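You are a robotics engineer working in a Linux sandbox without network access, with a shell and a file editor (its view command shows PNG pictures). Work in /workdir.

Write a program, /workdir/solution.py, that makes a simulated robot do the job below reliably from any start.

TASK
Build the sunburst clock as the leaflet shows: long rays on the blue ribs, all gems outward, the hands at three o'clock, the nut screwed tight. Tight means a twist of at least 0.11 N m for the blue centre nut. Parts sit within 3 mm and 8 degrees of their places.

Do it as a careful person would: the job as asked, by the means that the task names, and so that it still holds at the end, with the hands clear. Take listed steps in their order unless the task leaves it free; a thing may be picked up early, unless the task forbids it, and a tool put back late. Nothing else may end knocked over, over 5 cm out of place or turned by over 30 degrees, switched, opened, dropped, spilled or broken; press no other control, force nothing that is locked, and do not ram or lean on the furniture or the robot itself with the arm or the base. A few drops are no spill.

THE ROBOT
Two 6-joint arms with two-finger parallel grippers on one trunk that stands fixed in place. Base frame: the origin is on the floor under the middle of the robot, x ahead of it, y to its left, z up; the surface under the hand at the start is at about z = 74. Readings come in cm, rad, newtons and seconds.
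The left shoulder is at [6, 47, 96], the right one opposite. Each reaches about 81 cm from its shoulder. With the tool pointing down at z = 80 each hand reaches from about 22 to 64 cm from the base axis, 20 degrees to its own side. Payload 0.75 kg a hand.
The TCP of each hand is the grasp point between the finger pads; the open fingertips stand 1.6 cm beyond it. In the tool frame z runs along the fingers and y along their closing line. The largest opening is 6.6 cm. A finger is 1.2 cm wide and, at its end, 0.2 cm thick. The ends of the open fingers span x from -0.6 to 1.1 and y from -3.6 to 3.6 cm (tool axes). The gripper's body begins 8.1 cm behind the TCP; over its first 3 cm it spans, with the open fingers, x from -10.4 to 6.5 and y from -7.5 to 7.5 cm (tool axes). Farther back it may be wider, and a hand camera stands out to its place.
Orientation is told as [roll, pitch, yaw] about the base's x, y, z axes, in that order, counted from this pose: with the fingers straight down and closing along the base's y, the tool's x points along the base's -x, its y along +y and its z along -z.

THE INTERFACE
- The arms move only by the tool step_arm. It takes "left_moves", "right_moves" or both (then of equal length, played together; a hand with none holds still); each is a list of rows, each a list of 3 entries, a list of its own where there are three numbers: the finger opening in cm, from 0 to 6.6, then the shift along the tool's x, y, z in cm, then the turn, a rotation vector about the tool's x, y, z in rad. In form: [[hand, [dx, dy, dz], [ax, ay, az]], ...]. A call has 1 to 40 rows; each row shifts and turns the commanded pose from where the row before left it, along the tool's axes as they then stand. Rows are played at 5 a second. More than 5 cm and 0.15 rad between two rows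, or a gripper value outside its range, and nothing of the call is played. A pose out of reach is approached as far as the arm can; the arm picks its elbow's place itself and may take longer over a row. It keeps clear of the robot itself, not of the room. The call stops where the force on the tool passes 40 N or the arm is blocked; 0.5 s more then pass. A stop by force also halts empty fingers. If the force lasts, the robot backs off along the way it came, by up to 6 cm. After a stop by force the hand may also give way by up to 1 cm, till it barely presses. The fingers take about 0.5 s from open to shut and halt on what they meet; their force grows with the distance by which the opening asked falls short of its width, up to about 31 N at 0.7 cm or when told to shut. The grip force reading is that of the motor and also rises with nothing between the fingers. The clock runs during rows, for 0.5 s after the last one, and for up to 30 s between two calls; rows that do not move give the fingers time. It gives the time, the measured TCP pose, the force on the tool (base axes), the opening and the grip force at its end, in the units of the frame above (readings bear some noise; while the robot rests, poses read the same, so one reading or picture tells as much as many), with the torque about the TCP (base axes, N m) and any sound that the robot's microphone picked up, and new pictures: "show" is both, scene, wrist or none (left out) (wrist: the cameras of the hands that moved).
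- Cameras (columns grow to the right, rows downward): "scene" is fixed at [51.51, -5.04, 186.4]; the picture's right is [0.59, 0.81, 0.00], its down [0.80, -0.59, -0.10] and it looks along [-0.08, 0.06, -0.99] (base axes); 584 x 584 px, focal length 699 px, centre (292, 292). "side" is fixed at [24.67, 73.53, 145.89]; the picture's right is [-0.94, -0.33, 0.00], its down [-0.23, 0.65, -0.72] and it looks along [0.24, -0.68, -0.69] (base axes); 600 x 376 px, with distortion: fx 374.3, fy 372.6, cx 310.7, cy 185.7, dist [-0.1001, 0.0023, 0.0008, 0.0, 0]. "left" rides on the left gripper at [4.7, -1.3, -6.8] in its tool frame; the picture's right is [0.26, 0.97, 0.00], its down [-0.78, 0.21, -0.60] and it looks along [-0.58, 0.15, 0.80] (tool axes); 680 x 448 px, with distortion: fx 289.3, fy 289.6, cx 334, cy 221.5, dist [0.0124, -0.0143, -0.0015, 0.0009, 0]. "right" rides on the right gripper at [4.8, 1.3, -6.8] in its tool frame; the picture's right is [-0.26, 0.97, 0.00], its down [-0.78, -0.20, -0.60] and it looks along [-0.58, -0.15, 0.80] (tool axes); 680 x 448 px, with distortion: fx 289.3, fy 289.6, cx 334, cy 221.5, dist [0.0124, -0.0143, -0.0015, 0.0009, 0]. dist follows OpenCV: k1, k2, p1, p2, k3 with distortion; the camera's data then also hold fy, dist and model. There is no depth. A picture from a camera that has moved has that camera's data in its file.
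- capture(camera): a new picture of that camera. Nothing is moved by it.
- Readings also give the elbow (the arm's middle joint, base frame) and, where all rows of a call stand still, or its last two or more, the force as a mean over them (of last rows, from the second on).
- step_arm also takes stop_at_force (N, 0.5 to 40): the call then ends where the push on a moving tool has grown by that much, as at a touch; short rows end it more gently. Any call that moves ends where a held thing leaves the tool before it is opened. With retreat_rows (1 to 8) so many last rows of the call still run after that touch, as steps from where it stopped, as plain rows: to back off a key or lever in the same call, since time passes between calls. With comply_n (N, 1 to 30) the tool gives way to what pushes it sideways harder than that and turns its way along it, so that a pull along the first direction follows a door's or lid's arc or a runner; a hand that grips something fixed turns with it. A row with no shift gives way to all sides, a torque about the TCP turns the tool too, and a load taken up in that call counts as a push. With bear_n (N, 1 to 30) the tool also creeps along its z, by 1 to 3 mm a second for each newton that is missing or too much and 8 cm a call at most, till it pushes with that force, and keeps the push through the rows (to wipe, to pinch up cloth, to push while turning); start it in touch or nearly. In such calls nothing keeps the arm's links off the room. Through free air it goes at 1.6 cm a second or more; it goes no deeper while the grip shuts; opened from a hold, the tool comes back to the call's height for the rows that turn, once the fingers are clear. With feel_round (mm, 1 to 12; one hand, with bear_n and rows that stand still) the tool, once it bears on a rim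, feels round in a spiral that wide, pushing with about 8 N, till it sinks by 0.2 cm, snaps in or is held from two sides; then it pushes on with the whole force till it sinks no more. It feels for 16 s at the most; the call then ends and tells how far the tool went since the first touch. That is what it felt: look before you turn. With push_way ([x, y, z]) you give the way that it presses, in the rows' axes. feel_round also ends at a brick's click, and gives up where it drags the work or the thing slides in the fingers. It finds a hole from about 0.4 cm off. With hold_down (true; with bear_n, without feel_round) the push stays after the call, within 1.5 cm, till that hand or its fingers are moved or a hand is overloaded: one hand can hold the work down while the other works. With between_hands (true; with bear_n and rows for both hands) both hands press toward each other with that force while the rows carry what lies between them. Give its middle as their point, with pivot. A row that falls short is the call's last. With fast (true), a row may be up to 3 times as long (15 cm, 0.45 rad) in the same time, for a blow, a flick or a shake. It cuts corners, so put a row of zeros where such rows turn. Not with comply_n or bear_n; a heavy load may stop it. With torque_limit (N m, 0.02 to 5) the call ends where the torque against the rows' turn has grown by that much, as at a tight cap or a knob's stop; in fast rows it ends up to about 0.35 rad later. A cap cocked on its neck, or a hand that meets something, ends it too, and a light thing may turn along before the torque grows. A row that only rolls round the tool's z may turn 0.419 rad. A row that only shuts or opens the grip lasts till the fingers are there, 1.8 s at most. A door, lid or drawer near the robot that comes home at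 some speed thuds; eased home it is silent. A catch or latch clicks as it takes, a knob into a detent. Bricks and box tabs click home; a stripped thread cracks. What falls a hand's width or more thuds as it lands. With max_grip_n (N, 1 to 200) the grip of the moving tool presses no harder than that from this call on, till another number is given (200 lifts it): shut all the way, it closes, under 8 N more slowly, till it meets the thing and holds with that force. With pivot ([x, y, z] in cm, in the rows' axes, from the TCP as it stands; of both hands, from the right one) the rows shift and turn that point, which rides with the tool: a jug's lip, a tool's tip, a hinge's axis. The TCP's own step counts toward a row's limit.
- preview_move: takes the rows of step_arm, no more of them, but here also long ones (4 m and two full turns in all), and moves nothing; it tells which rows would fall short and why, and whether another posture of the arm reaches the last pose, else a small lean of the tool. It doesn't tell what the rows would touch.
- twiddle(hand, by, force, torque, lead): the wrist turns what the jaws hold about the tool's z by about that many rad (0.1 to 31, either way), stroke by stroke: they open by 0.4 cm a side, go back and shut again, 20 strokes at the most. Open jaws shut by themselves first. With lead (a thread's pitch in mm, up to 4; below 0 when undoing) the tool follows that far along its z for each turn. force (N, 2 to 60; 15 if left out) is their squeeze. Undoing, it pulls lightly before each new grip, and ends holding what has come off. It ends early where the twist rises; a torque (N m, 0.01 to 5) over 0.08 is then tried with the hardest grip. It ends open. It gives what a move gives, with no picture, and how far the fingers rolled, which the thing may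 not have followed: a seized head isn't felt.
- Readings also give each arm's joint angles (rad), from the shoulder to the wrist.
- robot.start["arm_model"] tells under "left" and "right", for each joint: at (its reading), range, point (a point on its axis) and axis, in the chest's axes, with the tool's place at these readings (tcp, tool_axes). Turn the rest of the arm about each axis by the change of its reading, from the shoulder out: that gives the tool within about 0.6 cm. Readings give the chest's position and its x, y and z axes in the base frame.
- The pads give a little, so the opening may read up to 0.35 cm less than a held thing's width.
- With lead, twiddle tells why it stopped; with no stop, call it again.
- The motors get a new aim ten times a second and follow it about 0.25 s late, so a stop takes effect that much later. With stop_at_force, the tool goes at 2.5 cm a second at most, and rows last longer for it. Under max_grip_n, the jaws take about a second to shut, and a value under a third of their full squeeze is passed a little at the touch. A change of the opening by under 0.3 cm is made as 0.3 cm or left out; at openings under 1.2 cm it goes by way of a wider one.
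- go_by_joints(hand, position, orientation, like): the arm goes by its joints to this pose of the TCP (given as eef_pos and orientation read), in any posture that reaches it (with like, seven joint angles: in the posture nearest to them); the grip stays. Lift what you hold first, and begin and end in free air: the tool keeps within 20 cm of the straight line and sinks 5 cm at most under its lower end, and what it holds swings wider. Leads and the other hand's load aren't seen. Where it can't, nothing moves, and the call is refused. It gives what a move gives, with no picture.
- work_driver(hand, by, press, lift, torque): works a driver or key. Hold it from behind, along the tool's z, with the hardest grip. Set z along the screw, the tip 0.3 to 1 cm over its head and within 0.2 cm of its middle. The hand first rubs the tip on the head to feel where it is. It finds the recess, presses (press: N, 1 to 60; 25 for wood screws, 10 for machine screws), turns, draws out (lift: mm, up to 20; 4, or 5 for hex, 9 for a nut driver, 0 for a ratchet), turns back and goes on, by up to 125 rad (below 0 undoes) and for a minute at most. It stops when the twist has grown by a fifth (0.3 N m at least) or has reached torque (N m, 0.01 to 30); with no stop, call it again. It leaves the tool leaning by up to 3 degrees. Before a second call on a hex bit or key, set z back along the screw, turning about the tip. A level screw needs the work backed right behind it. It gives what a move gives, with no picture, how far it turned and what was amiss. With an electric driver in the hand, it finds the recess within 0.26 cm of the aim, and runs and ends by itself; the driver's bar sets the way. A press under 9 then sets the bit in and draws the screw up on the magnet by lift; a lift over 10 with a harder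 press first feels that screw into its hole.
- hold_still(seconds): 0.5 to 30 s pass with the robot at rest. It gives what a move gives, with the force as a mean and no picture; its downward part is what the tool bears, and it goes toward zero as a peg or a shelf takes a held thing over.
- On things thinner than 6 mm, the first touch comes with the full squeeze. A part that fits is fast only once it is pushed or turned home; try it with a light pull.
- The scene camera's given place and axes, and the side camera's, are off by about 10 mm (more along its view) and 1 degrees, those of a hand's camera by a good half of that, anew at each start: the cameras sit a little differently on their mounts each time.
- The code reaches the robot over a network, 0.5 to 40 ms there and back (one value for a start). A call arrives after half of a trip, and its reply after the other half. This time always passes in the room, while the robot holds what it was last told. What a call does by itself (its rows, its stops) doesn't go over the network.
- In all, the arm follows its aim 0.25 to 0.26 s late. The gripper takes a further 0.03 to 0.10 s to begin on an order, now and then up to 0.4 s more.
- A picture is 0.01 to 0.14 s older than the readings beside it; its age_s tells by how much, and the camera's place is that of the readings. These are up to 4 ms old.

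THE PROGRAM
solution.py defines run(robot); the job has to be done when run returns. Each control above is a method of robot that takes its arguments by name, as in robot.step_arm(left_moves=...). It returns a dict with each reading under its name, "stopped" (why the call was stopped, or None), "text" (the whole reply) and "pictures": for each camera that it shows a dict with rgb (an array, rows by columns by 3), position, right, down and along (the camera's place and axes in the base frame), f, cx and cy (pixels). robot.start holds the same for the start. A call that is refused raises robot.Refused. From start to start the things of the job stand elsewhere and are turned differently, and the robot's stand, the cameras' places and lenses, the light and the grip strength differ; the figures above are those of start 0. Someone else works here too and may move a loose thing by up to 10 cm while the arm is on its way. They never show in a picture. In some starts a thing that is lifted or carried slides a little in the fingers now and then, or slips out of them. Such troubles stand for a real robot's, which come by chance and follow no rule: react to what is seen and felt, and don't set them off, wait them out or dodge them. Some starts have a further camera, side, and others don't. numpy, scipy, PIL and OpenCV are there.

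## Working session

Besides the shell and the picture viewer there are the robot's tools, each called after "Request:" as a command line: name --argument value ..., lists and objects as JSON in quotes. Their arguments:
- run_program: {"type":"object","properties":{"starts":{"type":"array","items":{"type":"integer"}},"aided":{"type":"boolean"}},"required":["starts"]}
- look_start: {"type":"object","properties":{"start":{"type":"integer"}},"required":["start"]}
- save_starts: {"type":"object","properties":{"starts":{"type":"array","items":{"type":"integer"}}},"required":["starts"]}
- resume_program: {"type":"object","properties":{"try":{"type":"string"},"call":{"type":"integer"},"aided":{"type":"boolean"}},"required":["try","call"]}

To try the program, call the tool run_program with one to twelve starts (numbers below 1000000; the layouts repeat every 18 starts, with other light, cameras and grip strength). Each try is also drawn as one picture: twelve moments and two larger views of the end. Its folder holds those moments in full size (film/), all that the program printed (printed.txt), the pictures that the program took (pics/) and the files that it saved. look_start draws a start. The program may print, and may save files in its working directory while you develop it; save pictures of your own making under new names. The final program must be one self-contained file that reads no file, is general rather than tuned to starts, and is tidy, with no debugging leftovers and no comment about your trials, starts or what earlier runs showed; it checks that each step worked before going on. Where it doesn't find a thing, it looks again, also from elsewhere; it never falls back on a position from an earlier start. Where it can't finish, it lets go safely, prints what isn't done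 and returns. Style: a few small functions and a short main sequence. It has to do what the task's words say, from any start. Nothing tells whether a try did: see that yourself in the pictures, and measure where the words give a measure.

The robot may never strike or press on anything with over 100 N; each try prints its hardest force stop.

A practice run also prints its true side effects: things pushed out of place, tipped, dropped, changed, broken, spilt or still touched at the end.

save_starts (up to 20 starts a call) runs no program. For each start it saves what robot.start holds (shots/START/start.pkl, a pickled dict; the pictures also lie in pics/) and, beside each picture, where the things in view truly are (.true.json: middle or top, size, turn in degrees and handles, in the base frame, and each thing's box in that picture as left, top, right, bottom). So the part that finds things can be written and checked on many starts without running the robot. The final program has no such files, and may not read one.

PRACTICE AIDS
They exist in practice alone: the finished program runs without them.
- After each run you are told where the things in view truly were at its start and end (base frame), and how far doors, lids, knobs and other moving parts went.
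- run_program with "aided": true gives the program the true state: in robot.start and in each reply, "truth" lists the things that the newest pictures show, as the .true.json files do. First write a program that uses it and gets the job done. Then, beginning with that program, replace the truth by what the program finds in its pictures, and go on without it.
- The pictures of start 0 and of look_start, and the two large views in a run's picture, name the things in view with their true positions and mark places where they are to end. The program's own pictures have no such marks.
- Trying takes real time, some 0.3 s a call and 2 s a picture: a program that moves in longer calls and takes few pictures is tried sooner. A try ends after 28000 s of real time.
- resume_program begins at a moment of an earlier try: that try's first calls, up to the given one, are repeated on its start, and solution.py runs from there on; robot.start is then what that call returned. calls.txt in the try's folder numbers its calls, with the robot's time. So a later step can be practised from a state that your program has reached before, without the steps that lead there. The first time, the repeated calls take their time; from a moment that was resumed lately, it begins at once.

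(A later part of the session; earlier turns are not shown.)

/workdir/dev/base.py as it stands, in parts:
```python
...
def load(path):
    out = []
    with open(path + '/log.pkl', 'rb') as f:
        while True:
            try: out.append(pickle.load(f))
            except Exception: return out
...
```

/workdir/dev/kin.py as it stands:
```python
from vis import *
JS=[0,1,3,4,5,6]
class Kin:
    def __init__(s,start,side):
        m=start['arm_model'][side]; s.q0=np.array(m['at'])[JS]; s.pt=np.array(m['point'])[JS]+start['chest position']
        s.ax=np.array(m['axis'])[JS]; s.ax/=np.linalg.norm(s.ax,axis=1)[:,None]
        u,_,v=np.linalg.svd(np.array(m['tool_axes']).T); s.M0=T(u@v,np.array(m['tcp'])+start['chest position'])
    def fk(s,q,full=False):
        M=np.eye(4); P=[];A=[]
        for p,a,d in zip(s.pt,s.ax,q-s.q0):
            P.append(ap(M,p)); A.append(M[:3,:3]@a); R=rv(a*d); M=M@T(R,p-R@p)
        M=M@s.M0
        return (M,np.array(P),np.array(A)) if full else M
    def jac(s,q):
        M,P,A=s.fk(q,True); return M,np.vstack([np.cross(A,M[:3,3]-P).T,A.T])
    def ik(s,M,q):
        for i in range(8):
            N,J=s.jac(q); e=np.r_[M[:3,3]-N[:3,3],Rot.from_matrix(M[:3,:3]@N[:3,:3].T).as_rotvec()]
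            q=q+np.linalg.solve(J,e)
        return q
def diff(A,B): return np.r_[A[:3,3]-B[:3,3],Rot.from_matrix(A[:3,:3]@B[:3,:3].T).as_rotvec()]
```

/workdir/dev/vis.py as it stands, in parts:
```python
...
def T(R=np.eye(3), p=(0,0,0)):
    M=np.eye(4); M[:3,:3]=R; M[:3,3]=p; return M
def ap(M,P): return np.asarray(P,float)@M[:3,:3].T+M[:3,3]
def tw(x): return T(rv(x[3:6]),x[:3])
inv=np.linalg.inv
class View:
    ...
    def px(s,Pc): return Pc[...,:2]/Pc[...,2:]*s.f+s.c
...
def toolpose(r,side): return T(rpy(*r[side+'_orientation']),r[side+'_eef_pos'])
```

View /workdir/pics/m.png

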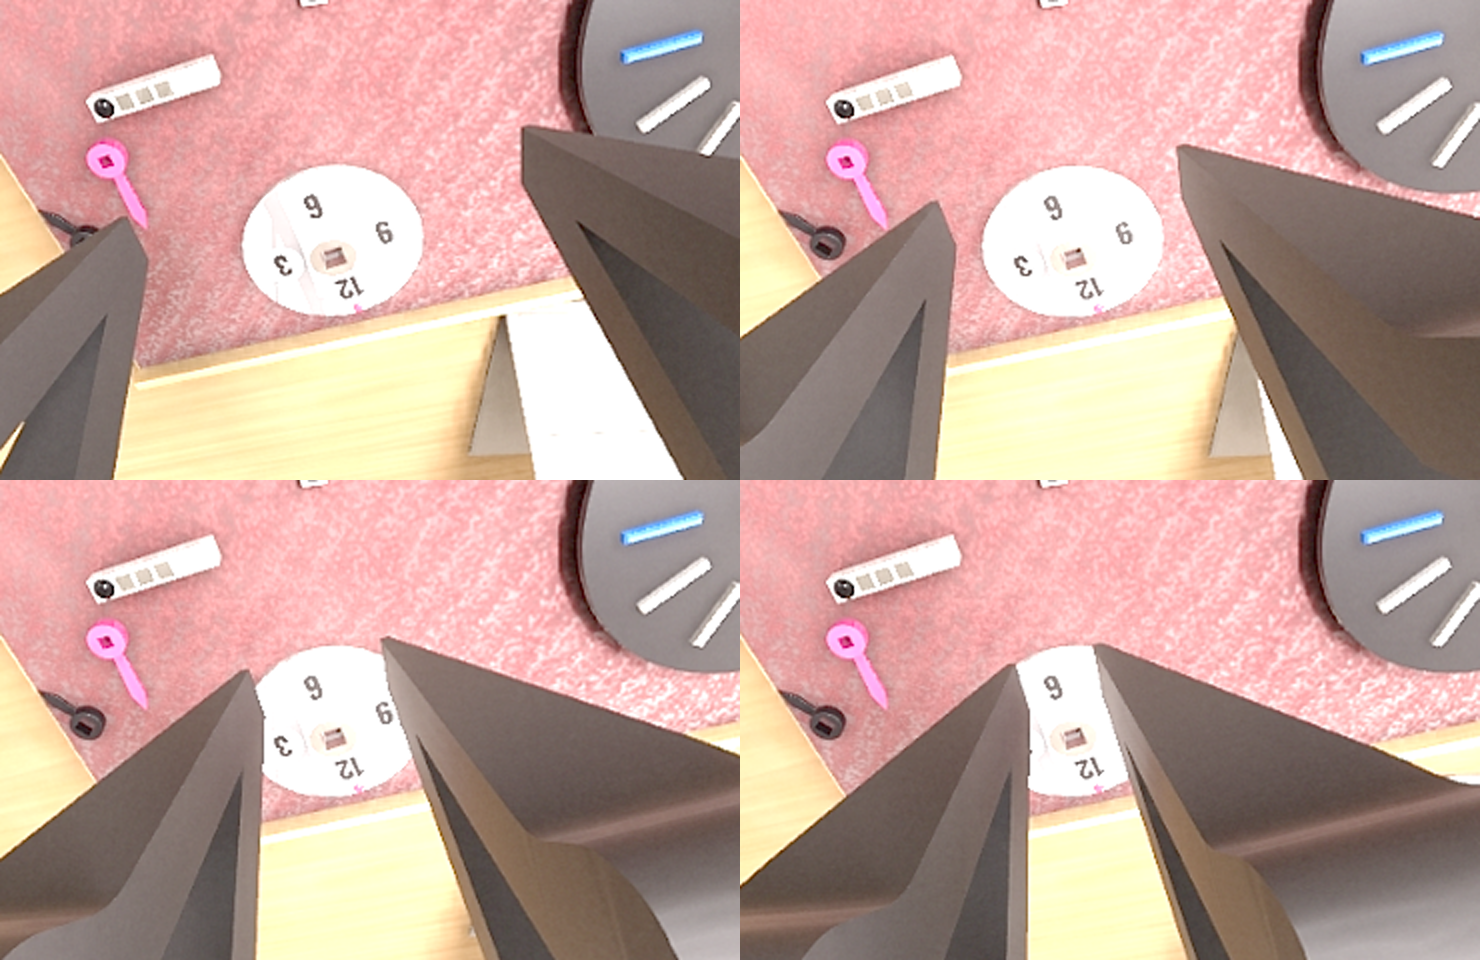

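```bash
cd /workdir/dev; cat > ba.py <<'E'
from kin import *
np.set_printoptions(precision=3,suppress=True,linewidth=200)
rng=np.random.default_rng(0)
PALE,BLUE,PINK,DARK,BRIGHT,GREY=(-1,1,1),(-1,0,1),(.3,-1,1),(-1,0,0),(0,0,1),(-1.3,1,0)
def chan(v,w):
    if not hasattr(v,'ch'): v.ch={}; v.lg=cv2.GaussianBlur(np.log(v.im[...,::-1].astype(np.float32)+40),(0,0),0.7)
    if w not in v.ch: v.ch[w]=v.lg@np.float32(w)
    return v.ch[w]
def hull(v,M,V):
    Pc=ap(M,V); Pc[:,2]=np.maximum(Pc[:,2],.3); uv=v.px(Pc); return uv,cv2.convexHull(uv.astype(np.float32),returnPoints=False)[:,0]
def sample(v,M,shapes,hidden=None,step=5):
    """shapes: (verts, channel or None, [keep fn]); painted in order"""
    lab=np.full(v.im.shape[:2],-1,np.int16); out=[]
    for k,sh in enumerate(shapes):
        uv,h=hull(v,M,sh[0]); cv2.fillConvexPoly(lab,np.round(np.clip(uv[h],-3000,3000)*16).astype(np.int32),k,shift=4)
        if sh[1] is None: continue
        c=uv.mean(0); Z=np.maximum(ap(M,sh[0])[:,2],.3)
        for i,j in zip(h,np.roll(h,-1)):
            d=uv[j]-uv[i]; L=np.linalg.norm(d)
            if L<2 or L>3000: continue
            if len(sh)>2 and not sh[2](i,j): continue
            n=np.array([d[1],-d[0]])/L
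            if n@(uv[i]-c)<0:n=-n
            m=max(1,int(L/step))
            for s in (np.arange(m)+.5)/m: out.append((k,i,j,s*Z[i]/(s*Z[i]+(1-s)*Z[j]),*n,*(uv[i]+s*d)))
    if hidden is not None: lab[hidden>0]=9999
    S=np.array(out); H,W=lab.shape; S=S[(S[:,6]>4)&(S[:,6]<W-5)&(S[:,7]>4)&(S[:,7]<H-5)]
    at=lambda o:lab[tuple(np.round(S[:,6:8]+o*S[:,4:6]).astype(int).T[::-1])]
    return S[(at(-1.5)<=S[:,0])&(at(1.5)<S[:,0])&(at(3)<=S[:,0])]
def pts(shapes,S):
    base=np.cumsum([0]+[len(s[0]) for s in shapes]); V=np.vstack([s[0] for s in shapes]); k,i,j=S[:,:3].astype(int).T
    return V[base[k]+i]*(1-S[:,3:4])+V[base[k]+j]*S[:,3:4]
def profiles(v,shapes,S,reach):
    s=np.arange(-reach-1,reach+1.01,0.5); n=S[:,4:6]; D=np.zeros((len(S),len(s)),np.float32)
    for w in {sh[1] for sh in shapes if sh[1]}:
        sel=np.array([shapes[int(k)][1]==w for k in S[:,0]],bool)
        if not sel.any(): continue
        for o in (-1.5,0,1.5):
            q=((S[sel,6:8]+o*n[sel,::-1]*[1,-1])[:,None]+n[sel,None]*s[None,:,None]).astype(np.float32)
            D[sel]+=cv2.remap(chan(v,w),q[...,0],q[...,1],cv2.INTER_LINEAR,borderMode=cv2.BORDER_REPLICATE)/3
    return s[2:-2],D[:,:-4]-D[:,4:]
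def jac(v,M,P,n):
    Pc=ap(M,P); a=np.c_[n,-(n*Pc[:,:2]).sum(1)/Pc[:,2]]*v.f/Pc[:,2:]; b=a@M[:3,:3]; return np.c_[b,np.cross(P,b)]
def wide(v,M,shapes,sigma,hidden=None,reach=25):
    S=sample(v,M,shapes,hidden); s,D=profiles(v,shapes,S,reach); J=jac(v,M,pts(shapes,S),S[:,4:6]); D=np.tanh(D/.4); x=np.zeros(6); r=np.arange(len(S))
    for spread in (1,.5,.25,.12):
        E=cv2.GaussianBlur(D,(0,1),1+5*spread); c=x+rng.normal(size=(2000,6))*sigma*spread; c[0]=x
        sc=E[r,np.clip(np.round((c@J.T-s[0])*2).astype(int),0,len(s)-1)].mean(1)-.002*((c/sigma)**2).sum(1)
        x=c[sc.argmax()]
    return M@tw(x)
def match(v,M,shapes,hidden,reach):
    S=sample(v,M,shapes,hidden); s,D=profiles(v,shapes,S,reach)
    i=np.clip((D*np.exp(-.4*(s/reach)**2)).argmax(1),1,len(s)-2); r=np.arange(len(i)); a,b,c=D[r,i-1],D[r,i],D[r,i+1]
    off=s[i]+.25*np.clip((a-c)/np.minimum(a-2*b+c,-1e-6),-1,1); ok=(b>.12)&(b>=a)&(b>=c)
    return S,off,ok
def narrow(v,M,shapes,sigma,hidden=None,reaches=(5,3,2)):
    x=np.zeros(6); M0=M
    for reach in reaches:
        S,off,ok=match(v,M,shapes,hidden,reach); J=np.c_[jac(v,M,pts(shapes,S),S[:,4:6]),np.ones(len(S))]; d=np.zeros(7)
        L=np.diag(1/np.r_[sigma,.3]**2)
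        for it in range(6):
            w=ok/(1+((off-J@d)/max(.5,reach/(it+1.5)))**2)/1.5**2
            d=np.linalg.solve(J.T@(J*w[:,None])+L,J.T@(w*off)-L@np.r_[x,0])
        x=x+d[:6]; M=M0@tw(x)
    return M,float(np.mean(ok&(abs(off-J@d)<1)))
def bundle(obs,model,G,keys,iters=6,reach=3,groups=None):
    """obs: dict(v,M0,x,sigma,hidden,arg); observations sharing 'g' share x. model(G,arg)->shapes"""
    gs=sorted({o.get('g',id(o)) for o in obs},key=str); X={g:None for g in gs}
    for o in obs: X[o.get('g',id(o))]=o.get('x',np.zeros(6)).copy()
    K=len(keys)
    for it in range(iters):
        H=np.eye(K)*25; b=np.zeros(K); back=[]; fr=[]
        for g in gs:
            A=np.zeros((7+K,7+K)); gv=np.zeros(7+K)
            for o in [o for o in obs if o.get('g',id(o))==g]:
                v=o['v']; M=o['M0']@tw(X[g]); sh=model(G,o.get('arg')); S,off,ok=match(v,M,sh,o.get('hidden'),reach if it<iters-2 else 2); n=S[:,4:6]; P=pts(sh,S)
                J6=jac(v,M,P,n); JG=[((pts(model({**G,k:G[k]+1e-3},o.get('arg')),S)-P)/1e-3*J6[:,:3]).sum(1) for k in keys]
                J=np.c_[J6,np.ones(len(S)),np.array(JG).T]; w=ok/(1+(off/(1.5 if it<iters-2 else .7))**2)/1.5**2
                A+=J.T@(J*w[:,None]); gv+=J.T@(w*off); fr.append(np.mean(ok&(abs(off)<1))); sg=o['sigma']; o['frac']=fr[-1]
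            L=1/np.r_[sg,o.get('bias',.2)]**2; A[:7,:7]+=np.diag(L); gv[:7]-=L*np.r_[X[g],0]; Ai=inv(A[:7,:7]); Kk=A[7:,:7]@Ai
            H+=A[7:,7:]-Kk@A[:7,7:]; b+=gv[7:]-Kk@gv[:7]; back.append((g,Ai,A[:7,7:],gv[:7]))
        d=np.linalg.solve(H,b)
        for k,e in zip(keys,d): G[k]=G[k]+e
        for g,Ai,B,gv in back: X[g]=X[g]+(Ai@(gv-B@d))[:6]
    for o in obs: o['x']=X[o.get('g',id(o))]; o['M']=o['M0']@tw(o['x'])
    sd=np.sqrt(np.diag(inv(H))); print('frac %.2f'%np.mean(fr),' '.join(f'{k}={G[k]:.3f}±{e:.3f}' for k,e in zip(keys,sd)))
def draw(v,M,shapes,hidden=None,box=None,sc=2,gamma=.7,im=None):
    if im is None: im=cv2.resize((255*(v.im/255.)**gamma).astype(np.uint8),None,fx=sc,fy=sc,interpolation=cv2.INTER_CUBIC)
    S,off,ok=match(v,M,shapes,hidden,2)
    for s,o,k in zip(S,off,ok): cv2.circle(im,tuple(np.round(((s[6:8]+.5)*sc-.5)*16).astype(int)),14,(0,200,0) if k and abs(o)<1 else (0,0,255),-1,shift=4)
    if box is not None:
        c=np.clip(np.round(v.px(ap(M,box[0]))),[box[1]//2,box[2]//2],[v.im.shape[1]-box[1]//2,v.im.shape[0]-box[2]//2]).astype(int); im=im[(c[1]-box[2]//2)*sc:(c[1]+box[2]//2)*sc,(c[0]-box[1]//2)*sc:(c[0]+box[1]//2)*sc]
    return im
def grid(ims,cols,out='/workdir/pics/m.png'):
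    h=max(i.shape[0] for i in ims); w=max(i.shape[1] for i in ims)
    ims=[cv2.copyMakeBorder(i,0,h-i.shape[0],0,w-i.shape[1],0) for i in ims]
    while len(ims)%cols: ims.append(np.zeros_like(ims[0]))
    cv2.imwrite(out,np.vstack([np.hstack(ims[i:i+cols]) for i in range(0,len(ims),cols)]))
E
cat > fing.py <<'E'
from ba import *
F=dict(zt=1.6,xa=-.6,xb=.6,t=.2,y0=0.,xc=-1.3,xd=1.3,T=1.7,y1=0.)
def fingers(G,op,zb=-1.5):
    out=[]; k=(G['zt']-zb)/(G['zt']+1.5); mix=lambda a,b:a+(b-a)*k
    for s in (-1,1):
        V=[[x,s*(op/2+y),G['zt']] for x in (G['xa'],G['xb']) for y in (G['y0'],G['t'])]+[[x,s*(op/2+y),zb] for x in (mix(G['xa'],G['xc']),mix(G['xb'],G['xd'])) for y in (mix(G['y0'],G['y1']),mix(G['t'],G['T']))]
        out.append((np.array(V),DARK,lambda i,j:min(i,j)<4))
    return out
if __name__=='__main__':
    obs=[]
    def add(r,side,g):
        v=View(r['pictures'][side]); M0=inv(v.pose)@toolpose(r,side)
        obs.append(dict(v=v,M0=M0,sigma=np.array([.45,.45,.45,.006,.006,.006]),g=g,arg=r[side+'_opening']))
    for s in range(18):
        r=pickle.load(open(f'/workdir/shots/{s}/start.pkl','rb'))
        for side in ('left','right'): add(r,side,(s,side))
    for s in (0,3,4,12):
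        log=load(f'/workdir/runs/005_start{s}')
        for side,ns in (('left',(4,5,6)),('right',(25,26,27))):
            for n in ns: add(log[n]['reply'],side,(s,side))
    print([np.round(inv(o['M0'])[:3,3],2) for o in obs[:4]],inv(obs[0]['M0'])[:3,:3].T)
    for rep in range(3):
        X={}
        for o in obs:
            if o['g'] not in X:
                sh=fingers(F,o['arg']); M=wide(o['v'],o['M0'],sh,o['sigma'],reach=50); M=wide(o['v'],M,sh,o['sigma']/3); M,fr=narrow(o['v'],M,sh,o['sigma']); X[o['g']]=diff(inv(o['M0'])@M,np.eye(4))
            o['x']=X[o['g']]
        bundle(obs,fingers,F,['xa','xb','t','y0','xc','xd','T','y1'],8,reach=6)
    x=np.array([o['x'] for o in obs[:36]]); print(x.mean(0),x.std(0),np.round([o['frac'] for o in obs],2))
    grid([draw(o['v'],o['M'],fingers(F,o['arg']),box=([0,0,.5],400,240),sc=1,gamma=.5) for o in obs[:3]+obs[-9:]],4)
E
time python3 fing.py
```

```text
[array([ 4.74, -1.4 , -6.83]), array([ 4.77,  1.32, -6.81]), array([ 4.68, -1.14, -6.83]), array([ 4.78,  1.22, -6.8 ])] [[ 0.257  0.966 -0.   ]
 [-0.776  0.206 -0.596]
 [-0.576  0.153  0.803]]
frac 0.78 xa=-0.168±0.061 xb=0.826±0.060 t=0.167±0.015 y0=0.008±0.006 xc=-1.242±0.062 xd=1.451±0.060 T=1.504±0.023 y1=0.297±0.007
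frac 0.79 xa=-0.157±0.061 xb=0.837±0.060 t=0.169±0.015 y0=0.007±0.005 xc=-1.232±0.062 xd=1.461±0.060 T=1.507±0.022 y1=0.298±0.007
frac 0.79 xa=-0.160±0.061 xb=0.834±0.060 t=0.167±0.015 y0=0.007±0.005 xc=-1.235±0.062 xd=1.458±0.060 T=1.507±0.023 y1=0.298±0.007
[ 0.001  0.009  0.048 -0.    -0.     0.001] [0.483 0.343 0.548 0.003 0.002 0.004] [0.86 0.83 0.66 0.84 0.89 0.95 0.74 0.74 0.46 0.66 0.84 0.93 0.75 0.9  0.84 0.93 0.9  0.86 0.96 0.91 0.8  0.95 0.78 0.73 0.62 0.96 0.97 0.41 0.64 0.96 0.97 0.91 0.91 0.91 0.94 0.93 0.79 0.75 0.75
 0.85 0.87 0.77 0.79 0.64 0.73 0.26 0.68 0.8  0.79 0.84 0.88 0.92 0.81 0.78 0.24 0.8  0.5  0.81 0.67 0.72]
real	0m8.808s
user	0m11.781s
sys	0m0.911s
```

View /workdir/pics/m.png

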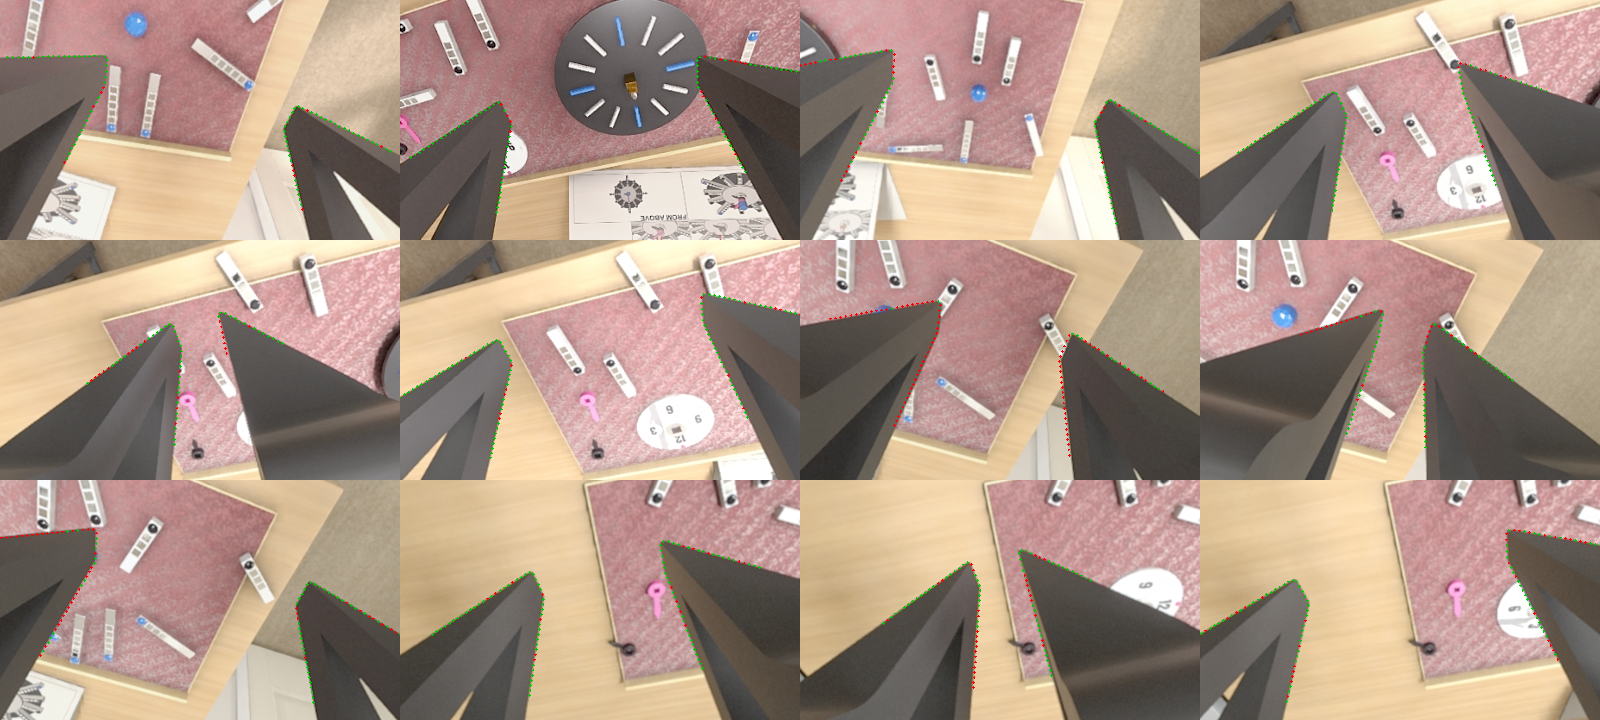

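```bash
cd /workdir/dev; cat > clk.py <<'E'
from ba import *
import fing
F=dict(zt=1.6,xa=-.16,xb=.83,t=.167,y0=0.007,xc=-1.235,xd=1.458,T=1.507,y1=0.298)
def fmask(v,Mt,op):
    m=np.zeros(v.im.shape[:2],np.uint8)
    for V,*_ in fing.fingers(F,op,-5.5):
        uv,h=hull(v,Mt,V); cv2.fillConvexPoly(m,np.round(np.clip(uv[h],-3000,3000)).astype(np.int32),1)
    return cv2.dilate(m,np.ones((7,7)))
def ring(r,z,n=48,ph=0): a=np.arange(n)*2*np.pi/n+ph; return np.c_[r*np.cos(a),r*np.sin(a),np.full(n,z)]
def sq(h,z): return np.array([[x,y,z] for x in (-h,h) for y in (-h,h)])
CG=dict(r1=8.58,w=.228,h1=.41,h2=.64,hip=.17,R=10.2,d=.8)
def clock(G,arg=None):
    r0=13.6-G['r1']
    V=np.array([[x,y,z] for x in (r0,G['r1']) for y in (-G['w'],G['w']) for z in (0,G['h1'])]+[[x,y,G['h2']] for x in (r0+G['hip'],G['r1']-G['hip']) for y in (-.03,.03)])
    return [(np.vstack([ring(G['R'],0),ring(G['R'],-G['d'])]),GREY)]+[(V@rv([0,0,k*np.pi/6]).T,BRIGHT) for k in range(12)]+[(np.vstack([sq(.7,0),sq(.4,5.6)]),None)]
if __name__=='__main__':
    G0,data=pickle.load(open('geo.pkl','rb')); obs=[]; mounts={}
    for s in (0,3,4,12):
        log=load(f'/workdir/runs/005_start{s}')
        for side,n in (('left',6),('right',27)):
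            r=log[n]['reply']; v=View(r['pictures'][side]); M0=inv(v.pose)@toolpose(r,side); sg=np.array([.45,.45,.45,.006,.006,.006]); sh=fing.fingers(F,r[side+'_opening'])
            M=wide(v,M0,sh,sg,reach=50); M=wide(v,M,sh,sg/3); M,fr=narrow(v,M,sh,sg); mounts[s,side]=M; print(s,side,inv(M)[:3,3],inv(M0)[:3,3],round(fr,2))
    for d in data:
        M=d['M'].copy(); M[:3,3]*=6.8/7; v=d['v']
        obs.append(dict(v=v,M0=M,sigma=np.array([1,1,1,.1,.1,.1]),hidden=fmask(v,mounts[d['s'],d['side']],6.6),s=d['s'],side=d['side'],r=d['r'],C=d['C'],n=d['n'],bias=.3))
    for rep in range(2): bundle(obs,clock,CG,list(CG),6,reach=4)
    for o in obs: del o['v'].ch,o['v'].lg
    pickle.dump((obs,mounts),open('clk.pkl','wb'))
    grid([draw(o['v'],o['M'],clock(CG),o['hidden'],box=([0,0,0],400,260),sc=1) for o in obs[::11][:8]],4)
E
time python3 clk.py
cat > cal2.py <<'E'
from ba import *
np.set_printoptions(precision=2)
obs,mounts=pickle.load(open('clk.pkl','rb'))
for s in (0,3,4,12):
  start=load(f'/workdir/runs/005_start{s}')[0]['reply']; K={sd:Kin(start,sd) for sd in ('left','right')}
  D=[o for o in obs if o['s']==s and o['frac']>.6]
  for d in D: sd=d['side']; d['q']=K[sd].ik(toolpose(d['r'],sd),np.array(d['r'][sd+'_joint angles'])[JS])
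  def res(x):
    out=[]
    for d in D:
        a=x[4:16] if d['side']=='left' else x[16:28]
        cam=K[d['side']].fk(d['q']+a[:6])@tw(a[6:])@inv(mounts[s,d['side']]); Mo=d['M'].copy(); Mo[:3,3]*=1+x[3]
        e=diff(cam@Mo,T(p=np.r_[d['C'],77.3]+x[:3])); out.append(np.r_[e[:3],e[3:]*20])
    return np.r_[np.ravel(out),x[4:10]*.5,x[16:22]*.5,x[10:13]*.5,x[13:16]*10,x[22:25]*.5,x[25:28]*10]
  r=least_squares(res,np.zeros(28),loss='soft_l1',f_scale=0.1); e=r.fun[:6*len(D)].reshape(-1,6); x=r.x
  print(s,len(D),'rms mm',10*e[:,:3].std(0),'deg',np.degrees(e[:,3:].std(0)/20),'C',x[:3]+np.r_[D[0]['C'],77.3],'sc %.4f'%x[3])
  for a in (x[4:16],x[16:28]): print('    off',np.degrees(a[:6]),'mount',a[6:9],np.degrees(a[9:]))
  if s==3: print(np.c_[[d['n'] for d in D],e[:,2]*10].T)
E
python3 cal2.py
```

```text
0 left [ 4.438 -1.414 -7.74 ] [ 4.746 -1.401 -6.845] 0.76
0 right [ 5.338  0.807 -6.866] [ 4.757  1.316 -6.789] 0.96
3 left [ 4.449 -1.186 -6.686] [ 4.634 -1.17  -6.861] 0.82
3 right [ 4.155  0.683 -6.562] [ 4.795  1.246 -6.821] 0.95
4 left [ 4.951 -1.861 -6.083] [ 4.74  -1.061 -6.868] 0.93
4 right [ 5.104  1.609 -6.32 ] [ 4.74   1.18  -6.813] 0.95
12 left [ 4.695 -0.858 -6.314] [ 4.627 -1.404 -6.829] 0.92
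12 right [ 4.844  1.381 -6.147] [ 4.824  1.281 -6.82 ] 0.94
frac 0.68 r1=8.601±0.003 w=0.246±0.003 h1=0.560±0.008 h2=0.777±0.008 hip=0.206±0.028 R=10.455±0.005 d=0.474±0.024
frac 0.69 r1=8.602±0.003 w=0.246±0.003 h1=0.564±0.008 h2=0.780±0.008 hip=0.215±0.029 R=10.457±0.005 d=0.474±0.024
0 21 rms mm [0.22 0.28 0.33] deg [0.11 0.12 0.06] C [43.49 -1.38 77.26] sc 0.0004
    off [ 0.33 -0.2   0.22 -1.25 -0.1  -2.03] mount [-0.   -0.01  0.04] [-1.2 -0.1  0. ]
    off [ 0.4  -0.35  0.15 -0.26 -0.69  2.03] mount [-0.05 -0.03 -0.01] [-0.29 -0.16  0.01]
3 14 rms mm [0.26 0.27 0.4 ] deg [0.19 0.19 0.12] C [49.27 -1.62 77.44] sc -0.0049
    off [-0.52 -0.53  0.34  1.62 -2.26  1.45] mount [ 0.04 -0.08  0.05] [-0.97 -0.17 -0.  ]
    off [-0.81 -0.52  0.16  1.83 -1.38  0.44] mount [-0.13 -0.1  -0.03] [-0.11  0.22  0.  ]
[[ 9.   10.   11.   12.   14.   16.   20.   28.   29.   30.   31.   32.   34.   38.  ]
 [ 0.25  0.33  0.22  0.19 -0.31 -1.1   0.36  0.19  0.11 -0.06  0.05 -0.04  0.08 -0.67]]
4 21 rms mm [0.45 0.22 0.42] deg [0.16 0.12 0.08] C [ 53.17 -11.28  77.12] sc 0.0033
    off [ 1.55 -0.04  0.32 -4.43 -0.03 -2.28] mount [ 0.03 -0.03 -0.04] [-0.02  0.21  0.01]
    off [-0.42 -0.03 -0.28  1.21  1.56 -0.12] mount [-0.02 -0.04  0.05] [-0.2   0.12 -0.  ]
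12 17 rms mm [0.35 0.38 0.51] deg [0.14 0.17 0.08] C [48.97  3.52 77.38] sc 0.0001
    off [-1.37 -0.45  0.25  2.99 -0.51  3.16] mount [0.02 0.04 0.01] [ 0.05 -0.16 -0.01]
    off [-1.56 -0.82  0.53  4.17 -0.71 -7.17] mount [ 0.01 -0.11 -0.06] [ 0.1  -0.14 -0.02]
real	0m11.644s
user	0m11.016s
sys	0m1.291s
```

View /workdir/pics/m.png

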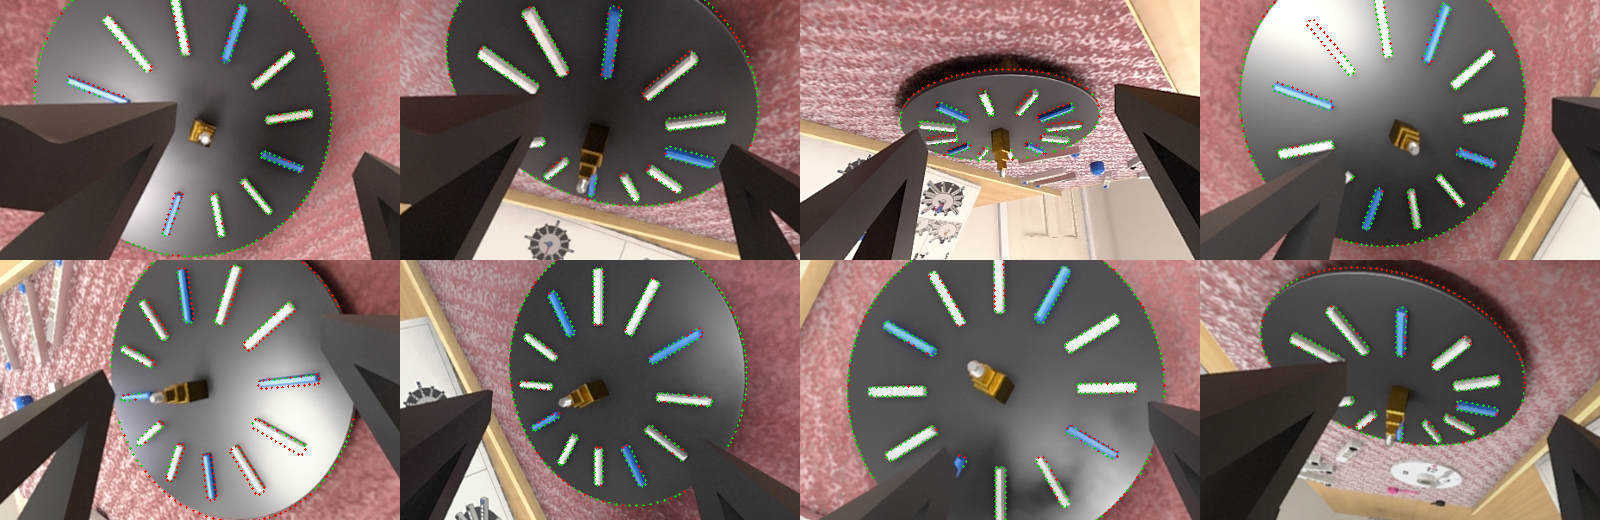

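```bash
cd /workdir; ls; ls dev runs; wc -l dev/*.py
```

```text
dev
lst.py
pics
runs
shots
solution.py
start0
dev:
__pycache__
ba.py
base.py
cal.py
cal2.py
clk.pkl
clk.py
fing.py
fr.py
geo.pkl
geo.py
kin.py
lm.py
mont.py
ortho1.py
vis.py

runs:
002_start0
003_start7
004_start0
005_start0
005_start12
005_start3
005_start4
006_start3
007_start3
   98 dev/ba.py
   60 dev/base.py
   27 dev/cal.py
   18 dev/cal2.py
   29 dev/clk.py
   30 dev/fing.py
    9 dev/fr.py
   90 dev/geo.py
   21 dev/kin.py
   15 dev/lm.py
   16 dev/mont.py
   11 dev/ortho1.py
   31 dev/vis.py
  455 total
```

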